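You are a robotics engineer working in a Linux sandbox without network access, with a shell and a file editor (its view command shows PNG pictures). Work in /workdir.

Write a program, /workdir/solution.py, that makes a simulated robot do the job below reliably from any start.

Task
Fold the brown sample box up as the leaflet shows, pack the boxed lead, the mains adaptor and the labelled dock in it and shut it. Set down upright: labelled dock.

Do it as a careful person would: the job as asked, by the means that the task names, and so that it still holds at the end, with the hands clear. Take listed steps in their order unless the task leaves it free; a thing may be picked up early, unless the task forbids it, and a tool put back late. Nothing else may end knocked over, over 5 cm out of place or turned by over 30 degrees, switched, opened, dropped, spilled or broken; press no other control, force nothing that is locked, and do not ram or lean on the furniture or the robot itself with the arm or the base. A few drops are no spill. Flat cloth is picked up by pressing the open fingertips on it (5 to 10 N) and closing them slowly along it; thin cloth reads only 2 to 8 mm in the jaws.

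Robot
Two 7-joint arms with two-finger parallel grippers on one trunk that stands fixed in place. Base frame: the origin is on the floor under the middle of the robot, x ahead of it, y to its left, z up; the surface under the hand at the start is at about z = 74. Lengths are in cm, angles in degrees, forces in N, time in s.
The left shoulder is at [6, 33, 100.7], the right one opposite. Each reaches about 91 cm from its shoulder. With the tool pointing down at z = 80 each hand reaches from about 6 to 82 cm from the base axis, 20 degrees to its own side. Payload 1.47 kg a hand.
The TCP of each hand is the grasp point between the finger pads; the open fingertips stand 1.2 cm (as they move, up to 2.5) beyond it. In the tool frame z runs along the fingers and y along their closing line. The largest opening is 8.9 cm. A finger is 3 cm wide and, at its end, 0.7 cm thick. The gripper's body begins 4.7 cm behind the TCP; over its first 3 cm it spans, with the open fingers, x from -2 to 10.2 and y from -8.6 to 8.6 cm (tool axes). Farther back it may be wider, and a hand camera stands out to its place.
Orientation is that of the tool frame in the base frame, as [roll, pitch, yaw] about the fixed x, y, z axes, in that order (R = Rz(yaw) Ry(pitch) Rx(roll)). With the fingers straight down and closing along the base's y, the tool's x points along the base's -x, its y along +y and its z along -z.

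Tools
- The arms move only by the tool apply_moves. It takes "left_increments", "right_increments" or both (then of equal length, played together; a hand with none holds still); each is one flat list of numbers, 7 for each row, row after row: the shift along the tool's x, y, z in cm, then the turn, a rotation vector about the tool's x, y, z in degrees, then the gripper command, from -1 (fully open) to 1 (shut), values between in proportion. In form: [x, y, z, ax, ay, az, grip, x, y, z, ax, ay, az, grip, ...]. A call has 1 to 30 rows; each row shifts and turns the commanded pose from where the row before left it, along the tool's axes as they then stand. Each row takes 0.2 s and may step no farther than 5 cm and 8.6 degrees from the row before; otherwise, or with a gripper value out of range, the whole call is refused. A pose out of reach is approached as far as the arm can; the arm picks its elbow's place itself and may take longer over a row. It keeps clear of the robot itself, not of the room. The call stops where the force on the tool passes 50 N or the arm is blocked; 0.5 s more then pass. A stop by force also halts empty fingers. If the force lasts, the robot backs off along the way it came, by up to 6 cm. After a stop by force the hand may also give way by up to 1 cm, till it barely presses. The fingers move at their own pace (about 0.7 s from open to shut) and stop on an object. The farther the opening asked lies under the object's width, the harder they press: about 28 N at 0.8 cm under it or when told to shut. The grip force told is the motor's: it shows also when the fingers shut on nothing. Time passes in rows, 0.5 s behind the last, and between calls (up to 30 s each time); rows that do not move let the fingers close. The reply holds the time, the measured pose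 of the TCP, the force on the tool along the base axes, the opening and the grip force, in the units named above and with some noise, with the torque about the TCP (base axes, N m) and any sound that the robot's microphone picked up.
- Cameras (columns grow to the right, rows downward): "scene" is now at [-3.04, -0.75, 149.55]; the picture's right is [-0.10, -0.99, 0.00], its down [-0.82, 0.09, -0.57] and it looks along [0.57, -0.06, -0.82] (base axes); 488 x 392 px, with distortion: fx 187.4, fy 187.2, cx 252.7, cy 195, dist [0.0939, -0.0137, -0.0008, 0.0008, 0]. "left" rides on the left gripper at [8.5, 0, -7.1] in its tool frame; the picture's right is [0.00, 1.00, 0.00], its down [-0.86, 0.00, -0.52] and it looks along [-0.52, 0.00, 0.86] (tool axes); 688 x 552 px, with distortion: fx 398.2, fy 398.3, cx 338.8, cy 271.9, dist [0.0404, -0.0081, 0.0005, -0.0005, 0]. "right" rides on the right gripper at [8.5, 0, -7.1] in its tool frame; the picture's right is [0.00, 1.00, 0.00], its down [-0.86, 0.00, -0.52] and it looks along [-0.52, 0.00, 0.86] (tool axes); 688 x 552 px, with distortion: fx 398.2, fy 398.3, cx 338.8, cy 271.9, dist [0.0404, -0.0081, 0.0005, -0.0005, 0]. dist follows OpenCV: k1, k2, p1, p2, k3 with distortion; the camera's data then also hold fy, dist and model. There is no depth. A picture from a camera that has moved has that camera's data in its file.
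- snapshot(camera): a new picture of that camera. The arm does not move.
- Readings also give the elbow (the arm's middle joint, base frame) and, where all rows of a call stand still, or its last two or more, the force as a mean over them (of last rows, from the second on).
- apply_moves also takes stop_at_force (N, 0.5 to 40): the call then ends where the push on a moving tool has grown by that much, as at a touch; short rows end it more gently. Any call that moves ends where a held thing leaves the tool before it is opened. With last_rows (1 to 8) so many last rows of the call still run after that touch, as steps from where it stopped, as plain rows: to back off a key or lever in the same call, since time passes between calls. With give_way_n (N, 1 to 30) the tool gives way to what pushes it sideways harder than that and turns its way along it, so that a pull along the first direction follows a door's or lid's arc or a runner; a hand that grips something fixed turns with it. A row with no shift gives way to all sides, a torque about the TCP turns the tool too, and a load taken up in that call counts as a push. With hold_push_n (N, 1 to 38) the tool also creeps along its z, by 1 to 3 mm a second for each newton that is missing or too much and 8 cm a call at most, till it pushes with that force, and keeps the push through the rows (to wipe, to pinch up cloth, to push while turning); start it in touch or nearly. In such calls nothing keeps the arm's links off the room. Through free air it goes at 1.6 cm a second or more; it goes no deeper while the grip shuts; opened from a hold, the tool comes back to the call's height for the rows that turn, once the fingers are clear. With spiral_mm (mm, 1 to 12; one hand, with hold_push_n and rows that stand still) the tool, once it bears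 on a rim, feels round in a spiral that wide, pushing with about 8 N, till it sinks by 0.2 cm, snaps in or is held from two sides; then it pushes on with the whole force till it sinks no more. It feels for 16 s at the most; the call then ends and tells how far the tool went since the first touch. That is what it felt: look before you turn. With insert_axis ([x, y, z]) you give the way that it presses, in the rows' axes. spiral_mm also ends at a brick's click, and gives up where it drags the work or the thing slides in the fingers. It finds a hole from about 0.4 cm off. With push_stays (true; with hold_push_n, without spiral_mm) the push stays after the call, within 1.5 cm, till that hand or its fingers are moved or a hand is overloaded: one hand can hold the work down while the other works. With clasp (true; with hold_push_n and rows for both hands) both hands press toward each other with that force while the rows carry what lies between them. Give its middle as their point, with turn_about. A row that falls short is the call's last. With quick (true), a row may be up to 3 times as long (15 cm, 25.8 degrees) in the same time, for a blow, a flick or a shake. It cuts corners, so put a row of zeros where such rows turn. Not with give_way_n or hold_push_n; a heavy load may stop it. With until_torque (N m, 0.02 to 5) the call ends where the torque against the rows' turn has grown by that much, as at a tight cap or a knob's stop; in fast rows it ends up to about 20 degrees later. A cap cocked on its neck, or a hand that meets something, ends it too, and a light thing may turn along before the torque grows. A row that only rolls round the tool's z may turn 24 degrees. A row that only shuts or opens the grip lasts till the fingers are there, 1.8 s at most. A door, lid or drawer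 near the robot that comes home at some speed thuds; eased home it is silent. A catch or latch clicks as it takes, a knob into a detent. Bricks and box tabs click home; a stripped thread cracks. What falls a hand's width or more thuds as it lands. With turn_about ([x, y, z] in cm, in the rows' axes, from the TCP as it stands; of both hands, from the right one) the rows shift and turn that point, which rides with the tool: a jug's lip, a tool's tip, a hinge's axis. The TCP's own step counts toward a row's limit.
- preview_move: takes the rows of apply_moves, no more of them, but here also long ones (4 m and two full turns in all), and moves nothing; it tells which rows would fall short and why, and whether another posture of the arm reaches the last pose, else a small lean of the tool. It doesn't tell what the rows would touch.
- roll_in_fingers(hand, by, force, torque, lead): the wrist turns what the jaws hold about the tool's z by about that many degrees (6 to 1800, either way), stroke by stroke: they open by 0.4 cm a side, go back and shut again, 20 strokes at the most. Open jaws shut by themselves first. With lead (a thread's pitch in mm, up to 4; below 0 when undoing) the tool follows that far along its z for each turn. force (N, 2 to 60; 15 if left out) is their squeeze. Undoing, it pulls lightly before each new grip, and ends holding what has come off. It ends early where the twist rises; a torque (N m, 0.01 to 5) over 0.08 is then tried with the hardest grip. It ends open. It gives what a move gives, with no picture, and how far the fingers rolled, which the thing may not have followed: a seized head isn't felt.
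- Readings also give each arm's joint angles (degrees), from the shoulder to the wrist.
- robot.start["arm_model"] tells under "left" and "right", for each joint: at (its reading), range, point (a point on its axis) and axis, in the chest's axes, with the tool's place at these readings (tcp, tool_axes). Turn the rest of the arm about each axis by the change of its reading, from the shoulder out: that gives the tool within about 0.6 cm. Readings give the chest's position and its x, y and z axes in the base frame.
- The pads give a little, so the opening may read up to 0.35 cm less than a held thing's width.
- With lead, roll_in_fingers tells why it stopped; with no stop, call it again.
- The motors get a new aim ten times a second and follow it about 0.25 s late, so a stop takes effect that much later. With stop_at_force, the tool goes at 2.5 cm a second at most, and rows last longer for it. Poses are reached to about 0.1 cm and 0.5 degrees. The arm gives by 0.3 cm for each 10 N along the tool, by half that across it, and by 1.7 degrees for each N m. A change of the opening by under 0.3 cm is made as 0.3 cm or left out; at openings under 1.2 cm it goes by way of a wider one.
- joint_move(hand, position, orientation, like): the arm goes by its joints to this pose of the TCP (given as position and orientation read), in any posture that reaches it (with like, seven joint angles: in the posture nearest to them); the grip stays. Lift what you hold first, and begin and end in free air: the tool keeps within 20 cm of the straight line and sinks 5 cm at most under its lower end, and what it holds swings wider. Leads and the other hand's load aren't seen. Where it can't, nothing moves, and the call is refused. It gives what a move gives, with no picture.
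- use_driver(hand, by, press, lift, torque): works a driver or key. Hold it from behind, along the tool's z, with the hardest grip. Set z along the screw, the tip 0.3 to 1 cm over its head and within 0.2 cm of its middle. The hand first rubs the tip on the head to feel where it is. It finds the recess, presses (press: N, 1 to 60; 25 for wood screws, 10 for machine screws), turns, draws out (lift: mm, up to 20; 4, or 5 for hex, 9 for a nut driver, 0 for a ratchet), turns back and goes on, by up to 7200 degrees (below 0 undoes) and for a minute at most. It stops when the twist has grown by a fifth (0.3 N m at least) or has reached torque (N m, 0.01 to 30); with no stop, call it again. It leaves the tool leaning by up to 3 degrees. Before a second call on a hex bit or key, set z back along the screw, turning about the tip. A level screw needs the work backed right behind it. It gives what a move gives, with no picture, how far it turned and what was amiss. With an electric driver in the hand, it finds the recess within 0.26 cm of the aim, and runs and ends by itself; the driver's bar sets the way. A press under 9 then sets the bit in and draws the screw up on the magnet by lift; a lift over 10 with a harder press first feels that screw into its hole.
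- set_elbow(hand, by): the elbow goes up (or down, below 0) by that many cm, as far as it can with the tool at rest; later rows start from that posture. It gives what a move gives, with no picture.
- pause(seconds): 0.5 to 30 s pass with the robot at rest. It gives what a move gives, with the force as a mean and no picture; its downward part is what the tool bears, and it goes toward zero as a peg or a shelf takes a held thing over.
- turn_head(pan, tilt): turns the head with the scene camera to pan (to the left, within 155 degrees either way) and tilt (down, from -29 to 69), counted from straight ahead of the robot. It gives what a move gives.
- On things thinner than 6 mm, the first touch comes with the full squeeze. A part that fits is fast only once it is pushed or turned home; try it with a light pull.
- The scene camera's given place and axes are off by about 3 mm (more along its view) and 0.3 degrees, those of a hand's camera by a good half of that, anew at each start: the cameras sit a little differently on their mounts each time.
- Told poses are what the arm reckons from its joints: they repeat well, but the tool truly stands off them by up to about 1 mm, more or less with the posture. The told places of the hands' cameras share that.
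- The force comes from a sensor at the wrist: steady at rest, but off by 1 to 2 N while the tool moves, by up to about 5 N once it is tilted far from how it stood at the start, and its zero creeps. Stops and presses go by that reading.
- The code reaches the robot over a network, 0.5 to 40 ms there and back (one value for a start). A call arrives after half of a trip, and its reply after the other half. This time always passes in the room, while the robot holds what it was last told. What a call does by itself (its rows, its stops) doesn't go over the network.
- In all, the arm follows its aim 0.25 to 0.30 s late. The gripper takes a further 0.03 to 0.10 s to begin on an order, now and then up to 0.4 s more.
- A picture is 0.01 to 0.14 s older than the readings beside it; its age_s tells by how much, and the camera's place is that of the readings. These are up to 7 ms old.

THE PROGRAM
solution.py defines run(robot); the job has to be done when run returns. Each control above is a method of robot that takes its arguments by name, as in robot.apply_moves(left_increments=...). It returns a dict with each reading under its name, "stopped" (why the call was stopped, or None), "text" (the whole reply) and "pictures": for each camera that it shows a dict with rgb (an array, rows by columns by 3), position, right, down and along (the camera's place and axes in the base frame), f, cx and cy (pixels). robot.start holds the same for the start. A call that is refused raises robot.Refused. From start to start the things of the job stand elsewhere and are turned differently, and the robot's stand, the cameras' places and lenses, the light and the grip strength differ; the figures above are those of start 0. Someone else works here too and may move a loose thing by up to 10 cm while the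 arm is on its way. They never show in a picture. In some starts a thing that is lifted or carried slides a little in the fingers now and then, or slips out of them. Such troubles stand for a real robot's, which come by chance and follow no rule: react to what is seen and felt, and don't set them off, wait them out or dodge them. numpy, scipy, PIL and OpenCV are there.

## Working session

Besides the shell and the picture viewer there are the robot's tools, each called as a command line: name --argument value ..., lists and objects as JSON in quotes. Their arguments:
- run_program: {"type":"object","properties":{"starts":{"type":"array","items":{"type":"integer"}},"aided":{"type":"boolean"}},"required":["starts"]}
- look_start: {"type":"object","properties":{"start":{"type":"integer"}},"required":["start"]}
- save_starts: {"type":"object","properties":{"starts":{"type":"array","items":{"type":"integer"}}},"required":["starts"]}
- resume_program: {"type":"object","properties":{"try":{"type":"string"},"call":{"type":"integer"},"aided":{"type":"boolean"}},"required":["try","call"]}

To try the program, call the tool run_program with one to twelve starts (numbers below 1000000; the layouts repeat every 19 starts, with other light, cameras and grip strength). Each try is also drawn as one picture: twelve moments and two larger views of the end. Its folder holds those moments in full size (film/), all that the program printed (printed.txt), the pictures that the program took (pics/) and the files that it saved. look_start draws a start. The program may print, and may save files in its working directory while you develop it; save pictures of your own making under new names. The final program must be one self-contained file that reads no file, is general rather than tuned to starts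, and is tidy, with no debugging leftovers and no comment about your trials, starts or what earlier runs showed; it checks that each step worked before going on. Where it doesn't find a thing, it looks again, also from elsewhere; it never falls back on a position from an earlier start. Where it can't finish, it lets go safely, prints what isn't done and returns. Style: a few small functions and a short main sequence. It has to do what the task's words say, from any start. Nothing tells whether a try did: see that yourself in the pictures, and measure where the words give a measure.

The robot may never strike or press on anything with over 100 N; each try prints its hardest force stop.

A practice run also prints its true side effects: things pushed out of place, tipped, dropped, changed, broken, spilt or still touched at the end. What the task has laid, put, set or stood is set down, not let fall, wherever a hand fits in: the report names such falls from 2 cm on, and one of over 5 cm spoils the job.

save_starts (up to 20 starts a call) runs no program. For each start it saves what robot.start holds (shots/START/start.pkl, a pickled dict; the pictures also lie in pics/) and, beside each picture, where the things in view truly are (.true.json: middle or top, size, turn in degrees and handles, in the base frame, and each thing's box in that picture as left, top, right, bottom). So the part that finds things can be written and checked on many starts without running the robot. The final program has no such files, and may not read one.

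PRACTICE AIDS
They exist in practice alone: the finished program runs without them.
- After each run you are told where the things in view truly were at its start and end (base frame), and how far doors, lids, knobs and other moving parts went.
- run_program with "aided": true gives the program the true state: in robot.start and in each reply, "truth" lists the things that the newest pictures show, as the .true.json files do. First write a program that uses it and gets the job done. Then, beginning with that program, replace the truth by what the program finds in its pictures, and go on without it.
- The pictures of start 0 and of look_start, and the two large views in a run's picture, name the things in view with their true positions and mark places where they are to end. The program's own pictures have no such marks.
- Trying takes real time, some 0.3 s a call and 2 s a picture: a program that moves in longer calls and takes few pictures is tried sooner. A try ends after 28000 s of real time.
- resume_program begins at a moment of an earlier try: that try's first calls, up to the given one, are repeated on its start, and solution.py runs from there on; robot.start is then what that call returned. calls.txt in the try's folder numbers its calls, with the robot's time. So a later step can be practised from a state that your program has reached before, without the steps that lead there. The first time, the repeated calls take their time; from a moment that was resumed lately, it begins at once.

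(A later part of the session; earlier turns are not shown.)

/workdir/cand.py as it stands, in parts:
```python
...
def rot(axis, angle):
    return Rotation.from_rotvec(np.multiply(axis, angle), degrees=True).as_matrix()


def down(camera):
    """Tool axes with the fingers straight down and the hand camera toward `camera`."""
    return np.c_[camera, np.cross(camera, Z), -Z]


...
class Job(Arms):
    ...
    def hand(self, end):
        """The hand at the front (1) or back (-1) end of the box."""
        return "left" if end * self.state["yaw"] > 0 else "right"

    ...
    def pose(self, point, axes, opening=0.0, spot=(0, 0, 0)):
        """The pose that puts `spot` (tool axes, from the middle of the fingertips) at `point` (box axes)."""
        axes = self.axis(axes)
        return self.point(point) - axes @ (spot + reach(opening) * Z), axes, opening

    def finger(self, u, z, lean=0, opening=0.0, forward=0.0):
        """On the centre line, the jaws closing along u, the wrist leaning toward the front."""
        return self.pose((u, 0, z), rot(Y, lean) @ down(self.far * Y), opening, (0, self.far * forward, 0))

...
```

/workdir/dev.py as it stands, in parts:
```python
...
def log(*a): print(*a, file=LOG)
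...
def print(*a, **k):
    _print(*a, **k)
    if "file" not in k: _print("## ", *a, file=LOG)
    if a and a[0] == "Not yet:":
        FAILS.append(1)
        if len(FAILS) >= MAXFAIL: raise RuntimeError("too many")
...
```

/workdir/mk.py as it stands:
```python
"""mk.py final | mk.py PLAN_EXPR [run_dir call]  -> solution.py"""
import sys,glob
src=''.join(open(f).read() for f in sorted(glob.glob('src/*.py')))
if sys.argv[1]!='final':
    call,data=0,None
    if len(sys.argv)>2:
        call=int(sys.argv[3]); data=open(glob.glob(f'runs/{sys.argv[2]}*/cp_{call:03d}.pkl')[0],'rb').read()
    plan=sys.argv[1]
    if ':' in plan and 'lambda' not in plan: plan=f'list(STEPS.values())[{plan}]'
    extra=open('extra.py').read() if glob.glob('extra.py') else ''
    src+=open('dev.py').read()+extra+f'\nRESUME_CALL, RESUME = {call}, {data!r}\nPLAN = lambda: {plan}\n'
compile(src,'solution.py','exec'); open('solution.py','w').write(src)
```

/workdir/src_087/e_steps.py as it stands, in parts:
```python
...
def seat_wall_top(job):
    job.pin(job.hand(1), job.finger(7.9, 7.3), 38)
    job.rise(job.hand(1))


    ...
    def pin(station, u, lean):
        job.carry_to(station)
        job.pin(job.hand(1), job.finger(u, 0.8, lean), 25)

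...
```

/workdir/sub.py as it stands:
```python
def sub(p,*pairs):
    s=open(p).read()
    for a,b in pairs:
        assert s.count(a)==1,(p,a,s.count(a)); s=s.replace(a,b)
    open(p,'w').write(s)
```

```bash
cd /workdir && for f in runs/0{64,75,86,89}*/log.txt; do grep "press<pin<seat_wall_top" $f | awk -v n="$(echo $f | cut -c6-17)" '{ $3="";$4=""; printf "%s", (NR==1? n " ":"| ") $0 } END {print ""}' | sed 's/w0.0\/[0-9]*//g; s/  */ /g' | cut -c1-330; done; sed -n 358,385p runs/089_start143/log.txt | cut -c1-200
```

```text
064_start105 308 689s r[55.8 13.7 83.8] F[-0.3 -0.5 0.2] | 309 693s r[56. 14.1 82.9] F[-10.4 -8.2 29.1] {to=90 in=90}| 580 1247s r[47.3 -5.7 83.8] F[-0.2 -0.9 0. ] | 581 1251s r[47.5 -5.4 82.8] F[-10. -5.9 30.7] {to=94 in=86 fl=85}
064_start106 303 678s l[55.4 33.5 83.7] F[ 0. -0.6 0.3] | 304 682s l[55.6 33.4 82.9] F[-13.4 -1. 31.6] {to=91 in=88 s+=89 s-=89}| 544 1195s l[47.1 25.5 83.7] F[ 0.2 -0.6 0.4] | 545 1199s l[47.2 25.4 82.9] F[-14.1 -0.1 32.2] {to=94 in=86 fl=85}
064_start107 238 555s l[50. 34.4 83.7] F[-0.7 0. 0. ] | 239 558s l[50.3 34.3 82.9] F[-11.6 0.9 32.5] {to=95 in=85}| 478 1079s l[43.1 29.3 83.8] F[0.5 0. 0.9] | 479 1082s l[43.2 29.3 83. ] F[-14. 0.8 32.6] {to=94 in=86 ba=88 fl=85}
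064_start108 281 644s l[44.4 33.6 83.8] F[-0.2 -0.6 0.6] | 282 648s l[44.7 33.5 82.9] F[-11. -1. 31.9] {to=95 in=84 box[ 44.7 25.7 74.2 180. 0. ]}| 520 1161s l[43.1 29.3 83.7] F[-0.6 -0.7 0.5] | 521 1164s l[43.4 29.3 82.9] F[-14.2 0.3 31.8] {to=95 in=86 fl=85}
064_start109 234 548s l[51.9 38.1 83.7] F[ 0.5 -0.4 0.7] | 235 552s l[52. 38. 82.9] F[-12.7 -0.7 32.3] {to=95 in=85}| 473 1069s l[43.2 30.3 83.8] F[-0.5 0.4 1.2] | 474 1073s l[43.3 30.3 82.9] F[-14.3 1. 32. ] {to=95 in=86 fl=84}
064_start98/ 233 552s l[51.6 34.5 83.7] F[ 0.4 -0.4 -0.1] | 234 556s l[51.7 34.5 82.9] F[-13.9 0. 31.6] {to=95 in=85}| 474 1080s l[43.1 29.3 83.8] F[-0.1 0.4 1.8] | 475 1084s l[43.2 29.2 82.9] F[-14.2 0.9 32.2] {to=95 in=86 fl=85}
075_start110 234 548s l[52.6 36.3 83.7] F[-0.1 0.7 0.3] | 235 551s l[52.8 36.2 82.9] F[-11.8 0.9 32.1] {to=94 in=85}| 477 1073s l[43.4 28.6 83.7] F[0.3 0.8 0. ] | 478 1077s l[43.8 28.5 82.7] F[-10.5 0.9 31.2] {to=94 in=86 fl=84 lead[47.7 21. 75.3 90. 0. ]}
075_start111 236 546s l[52.6 34.9 83.9] F[0.4 0.1 0. ] | 237 549s l[52.9 34.9 82.9] F[-10. -0.8 30.6] {to=93 in=86}| 478 1059s l[43.3 28.9 83.8] F[ 0.3 -0.2 0.2] | 479 1063s l[43.4 28.8 82.9] F[-13.7 0.1 31.8] {to=94 in=86 fl=84}
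075_start112 215 507s l[48.7 32.9 83.8] F[-0.1 0.9 0.4] | 216 511s l[49. 32.9 82.9] F[-10.7 -1.4 31.9] {to=95 in=84 box[ 48.7 24.9 74.2 178. 0. ]}| 454 1026s l[43.2 28.9 83.7] F[-0.3 1.1 0.1] | 455 1029s l[43.3 28.9 82.9] F[-14.8 1. 32.2] {to=95 in=86 fl=84}
075_start113 281 645s l[45.2 33.7 83.7] F[ 0.6 0.3 -0.4] | 282 649s l[45.3 33.6 83. ] F[-13.3 -0.2 32. ] {to=95 in=85}| 521 1158s l[43.5 29.2 83.6] F[0.9 0.1 0.2] | 522 1162s l[43.6 29.1 83. ] F[-13.6 -0.1 32.4] {to=95 in=86}
075_start114 241 564s l[53.4 34.7 83.7] F[-0.3 -0.2 0.3] | 242 568s l[53.7 34.6 83. ] F[-10.1 -0.2 32.1] {to=94 in=85 s-=90}| 479 1082s l[43.5 29.1 83.8] F[0.9 0.1 0.2] | 480 1086s l[43.5 29. 82.9] F[-13.8 0.1 32.1] {to=95 in=86 fl=84}
075_start115 239 543s l[47.9 34.3 83.8] F[-0.5 -0.4 0.1] | 240 547s l[48.1 34.2 83. ] F[-13.4 -1.7 32.2] {to=90 in=90 s+=89}| 480 1056s l[43.3 29. 83.7] F[-0.3 -0.2 0.4] | 481 1060s l[43.4 28.9 82.9] F[-13.9 -0.3 32.2] {to=94 in=86 fl=84}
075_start116 232 550s l[49.4 34.3 83.8] F[ 0.2 0. -0.1] | 233 554s l[49.6 34.3 82.9] F[-11.1 -2.1 32.2] {to=95 in=84 box[ 49.5 26.4 74.2 179. 0. ]}| 471 1080s l[43.3 28.9 83.7] F[ 0.8 -0.7 -0.2] | 472 1084s l[43.3 28.8 82.9] F[-14.1 -0.5 32.1] {to=94 in=86}
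075_start118 246 567s l[47.9 33.7 83.8] F[0.1 0.1 0.2] | 247 570s l[48.1 33.6 82.7] F[-12.3 -0.5 31.5] {to=94 in=85}| 482 1079s l[43.4 28.5 83.7] F[-0.1 0.4 0.4] | 483 1082s l[43.4 28.4 82.8] F[-14.4 1.4 32.2] {to=94 in=86 fl=84}
075_start119 280 648s l[45. 33.7 83.8] F[-0.6 0.2 0.3] | 281 651s l[45.2 33.6 82.9] F[-13.9 0.6 31.6] {fr=90 to=95 in=85}| 520 1163s l[43.2 28.5 83.7] F[-0.5 -0.4 0.2] | 521 1167s l[43.3 28.5 82.7] F[-13.9 -0.7 31.4] {to=95 in=86 fl=84}
075_start122 281 642s l[45. 33.5 83.8] F[ 0.3 -0.3 -0.2] | 282 646s l[45. 33.5 82.9] F[-13.2 -0.6 32.3] {to=95 in=84 box[ 44.9 25.6 74.2 180. 0. ]}| 532 1168s l[43.2 28.4 83.7] F[ 1.1 0. -1.4] | 533 1172s l[43.3 28.3 82.9] F[-13.7 0.8 32. ] {to=94 in=86 fl=84}
086_start171 266 592s l[54.3 35.2 83.7] F[ 0.4 -0.2 -0.4] | 267 596s l[54.4 35.1 83. ] F[-13. 1.2 32.2] {to=84 in=95 s+=89 s-=89}| 537 1174s l[43.7 28.8 83.7] F[ 0.3 0.5 -0.5] | 538 1178s l[43.8 28.7 82.9] F[-14.8 0.2 32.4] {to=94 in=86 fl=84}
086_start172 238 556s l[48.4 34.8 83.7] F[-0.1 -0.1 0.2] | 239 560s l[48.5 34.8 83. ] F[-13.7 -1.2 32.4] {to=89 in=90 s+=89 s-=89}| 476 1072s l[43.3 29.4 83.6] F[ 0.3 -0.4 0.1] | 477 1076s l[43.4 29.3 83. ] F[-14.5 -0.6 32.6] {to=94 in=87 fl=85}
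086_start174 234 543s l[51.8 34.1 83.7] F[-0.1 0. 0. ] | 235 547s l[52.2 34. 82.9] F[-10.8 -0.5 31.5] {to=95 in=85 s-=90 box[ 52.3 26.1 74.2 -177. 0. ]}| 490 1085s l[43.5 28.7 83.7] F[-0.5 -0.2 0.2] | 491 1088s l[43.6 28.6 82.9] F[-15.3 -0.3 32. ] {to=95 in=86 fl=85}
086_start175 248 573s l[48. 33.8 83.7] F[ 0.3 -0.1 0.2] | 249 577s l[48.1 33.8 82.9] F[-13.4 -1. 32.1] {to=95 in=85}| 485 1082s l[43.2 28.6 83.7] F[0.4 0. 0.2] | 486 1086s l[43.2 28.5 82.9] F[-14. 0.1 32.2] {to=94 in=86 fl=85}
086_start178 231 550s l[52.9 36.1 83.7] F[ 0. -0.1 0.1] | 232 553s l[53. 36.1 82.9] F[-13.1 -0.3 32.3] {to=95 in=85}| 472 1077s l[43.4 28.8 83.7] F[0.2 0.2 1.2] | 473 1081s l[43.4 28.7 82.9] F[-14.3 0.6 32.2] {to=95 in=86 fl=84}
086_start179 264 605s l[48.2 33.9 83.8] F[ 0.7 -0.3 0.4] | 265 609s l[48.2 33.8 82.9] F[-13.2 -0.1 31.9] {fr=90 to=95 in=85}| 504 1127s l[43.4 28.5 83.8] F[ 0.1 -0.2 1.3] | 505 1131s l[43.4 28.4 82.9] F[-12.6 0.2 32.3] {to=94 in=86 fl=85}
086_start181 296 668s r[55.5 13.7 83.8] F[-0.1 0.8 -0.6] | 297 671s r[55.7 14.1 82.7] F[-10.5 -7.2 28.6] {fr=90 to=94 in=85 e+-=90}| 535 1174s r[46.5 -5.3 83.7] F[-0.4 0.8 -1.1] | 536 1178s r[46.5 -5. 82.7] F[-12.7 -6.1 30.6] {to=94 in=86 fl=84}
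086_start182 313 724s l[55.4 33.7 83.7] F[0.3 0.2 0.3] | 314 728s l[55.7 33.6 83. ] F[-10.3 -0.5 30.9] {to=91 in=88 s-=89}| 557 1259s l[47. 25.5 83.7] F[ 0.4 -0.1 -0.2] | 558 1262s l[47.1 25.3 82.9] F[-12.6 1. 31.7] {to=94 in=86 fl=85 s+=90}
086_start184 265 621s l[48. 34. 83.8] F[-0.4 -0.6 0. ] | 266 625s l[48.3 34. 82.9] F[-11.5 -0.8 31.7] {to=95 in=85 box[ 48.3 26.1 74.2 -179. 0. ]}| 505 1143s l[43.3 28.5 83.6] F[-0.5 -0.6 0.4] | 506 1147s l[43.4 28.4 82.7] F[-13.8 -0.6 32. ] {to=94 in=86 fl=85}
086_start189 282 641s l[45.8 33.8 83.9] F[-0.1 0. 0.2] | 283 645s l[45.9 33.7 83. ] F[-13.8 -0.8 31.9] {to=94 in=85}| 523 1155s l[43.3 29. 83.7] F[-0.1 0.2 0.1] | 524 1158s l[43.4 28.9 82.9] F[-14.9 0.1 32.1] {to=94 in=86 fl=85}
089_start124 291 675s r[55.6 13.7 83.7] F[-0.3 0.6 -0.2] | 292 678s r[55.8 14.1 82.8] F[-8.9 -6. 28.8] {to=90 in=90 s+=89 e++=90 s-=89 e+-=90}| 530 1211s r[46.3 -6.3 83.7] F[ 0.1 1.5 -0.5] | 531 1215s r[46.5 -6.1 83. ] F[-12.1 -5.1 31.4] {to=94 in=86 fl=85}
089_start125 303 711s l[55.4 33.7 83.7] F[-0.2 0.3 0.2] | 304 715s l[55.8 33.6 82.9] F[-10.7 -0.5 31.2] {to=91 in=89 s+=89 box[ 55.6 25.6 74.2 -180. 0. ]}| 563 1298s l[46.9 25.6 83.8] F[-0.4 0.2 0.1] | 564 1301s l[47. 25.5 82.8] F[-13.4 1. 31.5] {to=94 in=86 fl=85}
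089_start143 297 699s r[55.2 13.7 83.8] F[0.2 0.3 0.4] | 298 702s r[55.5 14.2 82.2] F[-7.8 -5.6 24. ] {to=94 in=85 box[55.5 20.9 74.2 0. 0. ]} STOP stopped in row 14 (right hand): the force on the tool passed its limit at 92 N (the readings are from after the stop); the commanded pose is now the measured one| 327 776s r[55.8 13.
089_start144 299 707s l[55.3 33.7 83.7] F[-0.2 0.1 0.6] | 300 711s l[55.6 33.7 82.9] F[-11.6 -0.7 31.2] {to=95 in=84 box[ 55.6 25.7 74.2 180. 0. ]}| 544 1258s l[46.9 25.7 83.7] F[ 0.2 -0.1 0.9] | 545 1261s l[46.9 25.5 82.9] F[-14.6 0.8 32.3] {to=94 in=86 fl=85}
089_start155 242 568s l[52.3 33.7 83.8] F[ 0.5 -0.1 0.8] | 243 572s l[52.5 33.7 83. ] F[-13.4 -1.3 32. ] {to=91 in=88 s-=89}| 483 1121s l[43. 28.5 83.7] F[0.7 0.4 0.8] | 484 1124s l[43.1 28.4 82.8] F[-13.5 0.1 32.3] {to=94 in=86 fl=85}
311 729s apply  travel<straddle<roll r[55.5 13.6 85.5] F[0.4 0.2 0. ] w3.3/0 q[ 32  51  20  62 -17  70  50] e[ 27.1 -17.7 115.1]   
312 732s apply  straddle<roll<fold_front r[55.6 13.5 79. ] F[ 0.3  0.1 -0.1] w3.3/0   
313 740s apply  press_tabs<roll<fold_front r[55.7 12.6 77.5] F[ 1.8 -3.8  0.6] w1.4/3   
314 746s apply  press_tabs<roll<fold_front r[55.6 12.6 77.5] F[2.6 1.6 0.1] w1.0/19 {in=87}  
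315 747s apply  grip<press_tabs<roll r[55.5 12.6 77.5] F[ 0.5  1.4 -0.3] w1.0/1 {to=92}  
316 751s apply  press_tabs<roll<fold_front r[56.3 12.6 78.6] F[-0.6  0.9 -1.3] w1.1/2 {to=88 in=91}  
317 753s apply  press_tabs<roll<fold_front r[56.4 12.6 78.1] F[1.6 0.3 3.3] w1.0/12 {in=92}  
318 755s apply  press_tabs<roll<fold_front r[56.3 12.6 77.9] F[0.3 0.1 0. ] w3.0/0 {to=88}  
319 758s apply  rise<travel<above r[56.3 12.7 92. ] F[ 0.4 -0.2 -0.2] w3.0/0   
320 761s apply  travel<above<look r[ 54.5  11.8 100.5] F[0.3 0.1 0.2] w0.0/22 q[ 42  44   1  47   0  89 132] e[ 23.8 -16.7 118.2]   
321 761s snaps right view<dev_view<above    
322 761s snaps scene view<dev_view<look    
   FIT 194cm 0.3s (55.8,20.9,-89.8) err(0.0,0.0,0.2) tilt 0/0 fr=90/90 to=80/88 in=100/92 s+=90/90 e++=86/90 e-+=87/84 s-=90/90 e+-=86/90 e--=85/82
323 764s apply  rise<park<pin l[55.4 25.1 90.8] F[ 1.4  0.9 -0.5] w0.0/20   
324 765s apply  rise<park<pin l[55.4 25.1 98. ] F[ 1.6  0.8 -0.8] w0.0/20   
325 768s joint  swing<park<pin l[ 40.  58. 102.] F[ 0.4 -0.1  0.3] w0.0/21 q[-35 -10  -1 120   0  71 -36] e[  5.8  33.  130.5]   
326 773s apply  travel<press<pin r[55.9 13.1 90.8] F[0.5 0.2 0.1] w0.0/22 q[ 36  48  13  57 -10  76  47] e[ 25.8 -17.2 116.4]   
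327 776s apply  press<pin<seat_wall_top r[55.8 13.  83.8] F[0.4 0.1 0. ] w0.0/22   
328 780s apply  press<pin<seat_wall_top r[56.  13.4 82.8] F[-8.6 -7.5 28.5] w0.0/22 {fr=90 to=94 in=85 box[56.  21.1 74.1  0.   0. ]}  
329 782s apply  rise<seat_wall_top<roll r[55.9 13.1 89. ] F[0.5 0.2 0.4] w0.0/21   
== CP 329 STEP fold_back
== CP 329 fold_back
330 783s apply  rise<park<take_front_wall r[55.9 13.1 92. ] F[ 0.7  0.  -0.1] w0.0/22   
331 784s apply  rise<park<take_front_wall r[55.3 12.4 98. ] F[0.3 0.2 0.4] w0.0/22   
332 787s joint  swing<park<take_front_wall r[ 54.  -30.9 102. ] F[ 0.3  0.4 -0.1] w0.0/22 q[  1   1   2 108   0  72   2] e[ 11.5 -32.8 129.9]   
333 790s apply  travel<above<look l[ 55.8  25.9 100.4] F[ 0.5 -0.1  0.3] w0.0/21 q[-18   6  28 105  -3  70 101] e[ 14.   33.  129.4]   
334 790s snaps left view<dev_view<above    
335 790s snaps scene view<dev_view<look    
```

```bash
cd /workdir && for r in 064_start105 086_start181 089_start124 089_start143; do echo $r; grep -m2 "press<pin<seat_wall_top" -B6 runs/$r/log.txt | grep -E "FIT|travel<press|seat_wall" | cut -c1-150; done; echo; for f in runs/0{86,89}*/log.txt; do echo -n "$(echo $f | cut -c6-17) "; awk '/seat_wall_top/{on=1} on' $f | grep -v FIT | grep -o "to=[0-9]*" | tr '\n' ' '; echo; done; echo; python3 - <<'E'
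import re,glob,numpy as np,collections
top=collections.defaultdict(list)
for f in glob.glob('/workdir/runs/0[678][4569]_*/log.txt'):
    if int(f.split('/')[-2][:3]) not in (64,75,86,89): continue
    for l in open(f):
        m=re.match(r'\d+ \d+s \w+ +(\S+) ',l)
        if m:
            for F in re.findall(r'F\[([^\]]*)\]',l):
                top[m[1]].append(np.linalg.norm(np.array(F.split(),float)))
for k,v in sorted(top.items(),key=lambda kv:-max(kv[1]))[:14]: print(k,len(v),round(max(v),1),round(np.median(v),1))
E
```

```text
064_start105
   FIT 204cm 0.1s (55.7,21.6,-89.4) err(0.0,-0.1,0.6) tilt 0/0 fr=90/90 to=80/79 in=100/100 s+=89/89 e++=85/90 e-+=86/84 s-=89/89 e+-=85/90 e--=85/84
307 685s apply  travel<press<pin r[55.9 13.7 90.7] F[-0.3 -0.5  0.2] w0.0/23 q[ 50  50 -13  54  10  77  38] e[ 23.5 -14.1 115.7]   
308 689s apply  press<pin<seat_wall_top r[55.8 13.7 83.8] F[-0.3 -0.5  0.2] w0.0/22   
309 693s apply  press<pin<seat_wall_top r[56.  14.1 82.9] F[-10.4  -8.2  29.1] w0.0/23 {to=90 in=90}  
086_start181
   FIT 167cm 0.1s (55.5,21.6,-89.5) err(-0.0,0.1,0.5) tilt 0/0 fr=90/90 to=80/83 in=100/96 s+=90/89 e++=85/90 e-+=86/84 s-=90/90 e+-=85/90 e--=87/85
295 664s apply  travel<press<pin r[55.5 13.7 90.8] F[-0.5  0.7 -0.5] w0.0/23 q[ 51  49 -14  56  10  76  38] e[ 23.1 -14.2 116.3]   
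296 668s apply  press<pin<seat_wall_top r[55.5 13.7 83.8] F[-0.1  0.8 -0.6] w0.0/22   
297 671s apply  press<pin<seat_wall_top r[55.7 14.1 82.7] F[-10.5  -7.2  28.6] w0.0/23 {fr=90 to=94 in=85 e+-=90}  
089_start124
   FIT 166cm 0.3s (55.5,21.6,-89.5) err(-0.0,0.0,0.5) tilt 0/0 fr=89/90 to=80/79 in=100/100 s+=89/89 e++=85/90 e-+=87/84 s-=89/89 e+-=85/90 e--=86/85
290 671s apply  travel<press<pin r[55.6 13.7 90.7] F[0.1 0.6 0.2] w0.0/21 q[ 50  49 -14  55  10  76  38] e[ 23.2 -14.1 116. ]   
291 675s apply  press<pin<seat_wall_top r[55.6 13.7 83.7] F[-0.3  0.6 -0.2] w0.0/21   
292 678s apply  press<pin<seat_wall_top r[55.8 14.1 82.8] F[-8.9 -6.  28.8] w0.0/21 {to=90 in=90 s+=89 e++=90 s-=89 e+-=90}  
089_start143
   FIT 186cm 0.3s (55.3,21.4,-89.9) err(0.0,0.0,0.1) tilt 0/0 fr=89/90 to=80/83 in=100/96 s+=90/90 e++=85/90 e-+=87/84 s-=90/90 e+-=85/90 e--=85/83
296 696s apply  travel<press<pin r[55.5 13.4 90.7] F[0.2 0.3 0. ] w0.0/21 q[ 50  48 -13  56  10  76  38] e[ 23.2 -14.3 116.3]   
297 699s apply  press<pin<seat_wall_top r[55.2 13.7 83.8] F[0.2 0.3 0.4] w0.0/21   
298 702s apply  press<pin<seat_wall_top r[55.5 14.2 82.2] F[-7.8 -5.6 24. ] w0.0/0 {to=94 in=85 box[55.5 20.9 74.2  0.   0. ]} STOP stopped in row 14 

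086_start171 to=84 to=83 to=82 to=80 to=79 to=78 to=94 to=90 
086_start172 to=89 to=88 to=87 to=86 to=84 to=83 to=94 to=90 
086_start174 to=95 to=92 to=90 to=89 to=95 to=90 
086_start175 to=95 to=94 to=92 to=91 to=90 to=94 to=90 
086_start178 to=95 to=94 to=92 to=91 to=90 to=89 to=95 to=90 
086_start179 to=95 to=93 to=92 to=91 to=90 to=94 to=90 
086_start181 to=94 to=92 to=91 to=90 to=94 to=90 
086_start182 to=91 to=89 to=88 to=87 to=94 to=90 
086_start184 to=95 to=90 to=89 to=88 to=94 to=90 
086_start189 to=94 to=92 to=91 to=90 to=89 to=94 to=90 
089_start124 to=90 to=89 to=88 to=87 to=85 to=84 to=94 to=90 
089_start125 to=91 to=90 to=88 to=87 to=86 to=85 to=94 to=90 
089_start143 to=94 to=92 to=88 to=88 to=94 to=93 to=92 to=90 to=94 to=89 
089_start144 to=95 to=93 to=92 to=91 to=89 to=94 to=90 
089_start155 to=91 to=90 to=89 to=88 to=86 to=85 to=94 to=90 

press_tabs<roll<fold_front 238 39.7 5.5
press<pin<seat_wall_top 126 35.7 13.8
press<pin<pin 188 24.0 11.7
sweep<fold<bend 281 23.1 3.5
press<pin<hold 438 22.0 7.0
drag<slide_to<find_box 120 18.2 13.1
press<pin<touch 456 16.5 5.6
prise<bend<fold_sides 767 16.1 5.2
drag<slide_to<prepare 88 14.8 13.2
drag<slide_to<fold_ear 34 14.7 12.4
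prise<bend<bend_lid 1134 13.8 5.5
prise<raise_wall<fold_front 360 13.7 4.5
close_lid<shut 364 13.1 2.5
raise_wall<fold_front 93 9.6 4.1
```

```bash
cd /workdir && python3 - <<'E'
from sub import sub
sub('src/e_steps.py',
('''    job.pin(job.hand(1), job.finger(7.9, 7.3), 38)
''','''    """Press on the top of the front wall, with the fingertips across it so that they cannot slip off."""
    job.pin(job.hand(1), job.pose((8.1, 0, 7.3), rot(Y, -5) @ down(X)), 38)
'''))
E
grep -n "fingers missed" -B22 -A22 runs/089_start125/log.txt | cut -c1-230; grep -n "== CP" runs/089_start143/log.txt | tr '\n' ';'; python3 mk.py 0:
```

```text
576-   ITEM mains adaptor score 0.89 (42.7,21.9,86) ([42.8, 21.9, 75.6], -91.0, 0)
577-== CP 500 pack_item<pack
578-501 1155s apply  rise<park<locate r[42.7 22.1 98. ] F[ 0.2 -0.4  0.7] w5.2/0   
579-502 1156s joint  swing<park<locate r[ 54.  -31.2 102. ] F[-0.2 -0.2  0.8] w5.2/0 q[  2   0   0 108   0  72   2] e[ 11.5 -32.8 130. ]   
580-503 1158s apply  grip<locate<pack_item r[ 54. -31. 102.] F[-0.1 -0.   0.5] w8.9/0   
581-504 1160s joint  swing<hover<locate r[ 64.8 -29.7 102. ] F[ 0.  -0.1  1. ] w8.9/0 q[ 14   7 -12 106   1  47   3] e[ 14.8 -31.8 129.1]   
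582-505 1160s snaps right view<dev_view<sight    
583-   ITEM labelled dock score 0.90 (64.9,-21.7,97) ([64.9, -21.6, 76.8], -173.0, 0)
584-506 1164s joint  swing<hover<locate r[ 64.9 -21.7  93.3] F[ 0.  -0.1  0.5] w8.9/0 q[  8  27   4  87  -2  67 -85] e[ 23.7 -30.2 124.5]   
585-507 1164s snaps right view<dev_view<sight    
586-   ITEM labelled dock score 0.96 (64.9,-21.7,97) ([64.9, -21.6, 76.8], -173.0, 0)
587-508 1166s apply  pick<pack_item<pack r[ 64.9 -21.7  84.4] F[-0.3 -0.2  0.5] w6.4/0 {dock[  67.1  -30.2   76.8 -171.     0. ]}  
588-509 1170s apply  pick<pack_item<pack r[ 64.9 -21.7  77. ] F[0.2 0.  0.5] w6.4/0   
589-510 1172s apply  grip<pick<pack_item r[ 64.9 -21.7  77. ] F[ 0.1 -0.4  0.3] w3.0/0   
590-511 1174s apply  grip<pick<pack_item r[ 64.9 -21.7  77. ] F[ 0.  -0.4  0.2] w1.4/0   
591-512 1176s apply  rise<park<survey r[ 64.8 -21.7  92.1] F[-0.3 -0.2  0.6] w1.4/0   
592-513 1177s apply  rise<park<survey r[ 64.8 -21.7  98. ] F[-0.4 -0.6  0.1] w1.4/0   
593-514 1179s joint  swing<park<survey r[ 54. -31. 102.] F[ 0.5 -0.2  0.7] w1.4/0 q[  8   1  -5 107   0  72   3] e[ 11.6 -32.7 129.9]   
594-515 1180s turn_  survey<pack_item<pack    
595-516 1180s snaps scene view<dev_view<survey    
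596-   FIT 68cm 0.3s (46.5,17.8,88.9) err(-0.0,0.1,-0.1) tilt 0/0 fr=89/90 to=90/85 in=90/94 ba=25/27 fl=56/57 s+=88/89 w+=91/90 e++=86/90 e-+=86/85 s-=90/89 w-=92/91 e+-=87/90 e--=85/83
597-517 1187s apply  pack_item<pack l[ 40.  58. 102.] F[-0.6  0.3  0.3] w8.8/0 r[ 54. -31. 102.] F[ 0.1 -0.2  0.5] w8.9/0   
598:##  Not yet: the fingers missed it
599-518 1188s apply  grip<locate<pack_item r[ 54. -31. 102.] F[ 0.1 -0.2  0.5] w8.9/0   
600-519 1190s joint  swing<hover<locate r[ 65.4 -30.6 102. ] F[-0.2  0.3  0.4] w8.9/0 q[  8   8  -5 105   0  47   3] e[ 15.3 -32.2 129. ]   
601-520 1190s snaps right view<dev_view<sight    
602-   ITEM labelled dock score 0.91 (67.0,-30.2,97) ([67.1, -30.2, 76.8], -171.0, 0)
603-521 1193s joint  swing<hover<locate r[ 67.  -30.2  93.4] F[ 0.3 -0.2  0.6] w8.9/0 q[ -3  29   7  83  -4  68 -92] e[ 24.8 -33.3 123.8]   
604-522 1193s snaps right view<dev_view<sight    
605-   ITEM labelled dock score 0.96 (67.1,-30.2,101) ([67.1, -30.2, 76.8], -171.0, 0)
606-523 1196s apply  pick<pack_item<pack r[ 67.1 -30.2  84.4] F[-0.1  0.1  0.7] w6.4/0   
607-524 1199s apply  pick<pack_item<pack r[ 67.2 -30.1  77.2] F[-0.6  0.   3.5] w6.4/0   
608-525 1201s apply  grip<pick<pack_item r[ 67.3 -30.1  77.5] F[1.2 0.2 4.9] w4.4/28 {tray[  64.8  -30.4   74.6 -176.     0. ]}  
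609-526 1208s apply  carry<pack_item<pack r[47.3  6.  93.8] F[0.  0.  0.2] w4.4/28 {dock[  47.3    5.8   93.1 -179.     1. ]}  
610-527 1209s apply  carry<pack_item<pack r[42.5 14.6 93.8] F[-0.2 -0.2  0. ] w4.4/28 {dock[ 42.6  14.4  93.1 179.    1. ]}  
611-528 1209s snaps scene view<dev_view<confirm    
612-   FIT 75cm 0.2s (46.5,17.8,88.9) err(-0.0,0.1,-0.1) tilt 0/0 fr=89/90 to=90/85 in=90/94 ba=26/27 fl=56/57 s+=88/89 w+=91/90 e++=86/90 e-+=86/85 s-=90/89 w-=92/91 e+-=87/90 e--=85/83
613-529 1216s apply  set_down<carry<pack_item r[42.6 14.5 79.1] F[ 0.1 -0.1 -0.1] w4.4/28 {dock[ 42.6  14.3  78.4 179.    1. ]}  
614-530 1217s apply  set_down<carry<pack_item r[42.6 14.5 78.1] F[-0.1 -0.3  0.4] w4.4/28 {dock[ 42.6  14.4  77.4 178.    1. ]}  
615-531 1220s apply  set_down<carry<pack_item r[42.6 14.5 77.4] F[-0.1  0.   0.8] w4.4/28 {dock[ 42.6  14.4  76.8 178.    1. ]} STOP stopped in row 9 (right hand): the force on the tool changed by as much as was asked; the command
616-532 1221s apply  grip<set_down<carry r[42.6 14.5 77.4] F[0.  0.3 0.6] w5.8/0   
617-533 1223s apply  rise<pack_item<pack r[42.5 14.6 94.1] F[ 0.2 -0.3  0.7] w5.8/0   
618-534 1223s snaps right view<dev_view<sight    
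619-   ITEM labelled dock score 0.86 (42.6,14.4,90) ([42.6, 14.4, 76.7], 178.0, 0)
620-== CP 534 STEP shut
2:== CP 0 STEP find_box;9:== CP 5 find_box;63:== CP 52 STEP fold_sides;64:== CP 52 bend<fold_sides;97:== CP 82 bend<fold_sides;166:== CP 144 STEP fold_ears;167:== CP 144 fold_ear<fold_ears;187:== CP 161 fold_ear<fold_ears;208:== CP 179 fold_ear<fold_ears;247:== CP 213 fold_ear<fold_ears;267:== CP 230 STEP fold_front;268:== CP 230 fold_front;320:== CP 277 fold_front;378:== CP 329 STEP fold_back;379:== CP 329 fold_back;403:== CP 350 STEP bend_lid;404:== CP 350 bend<bend_lid;453:== CP 394 bend<bend_lid;487:== CP 425 bend<bend_lid;538:== CP 471 STEP pack;546:== CP 477 pack_item<pack;581:== CP 505 pack_item<pack;603:== CP 522 pack_item<pack;625:== CP 539 STEP shut;626:== CP 539 shut;669:== CP 577 END;
```

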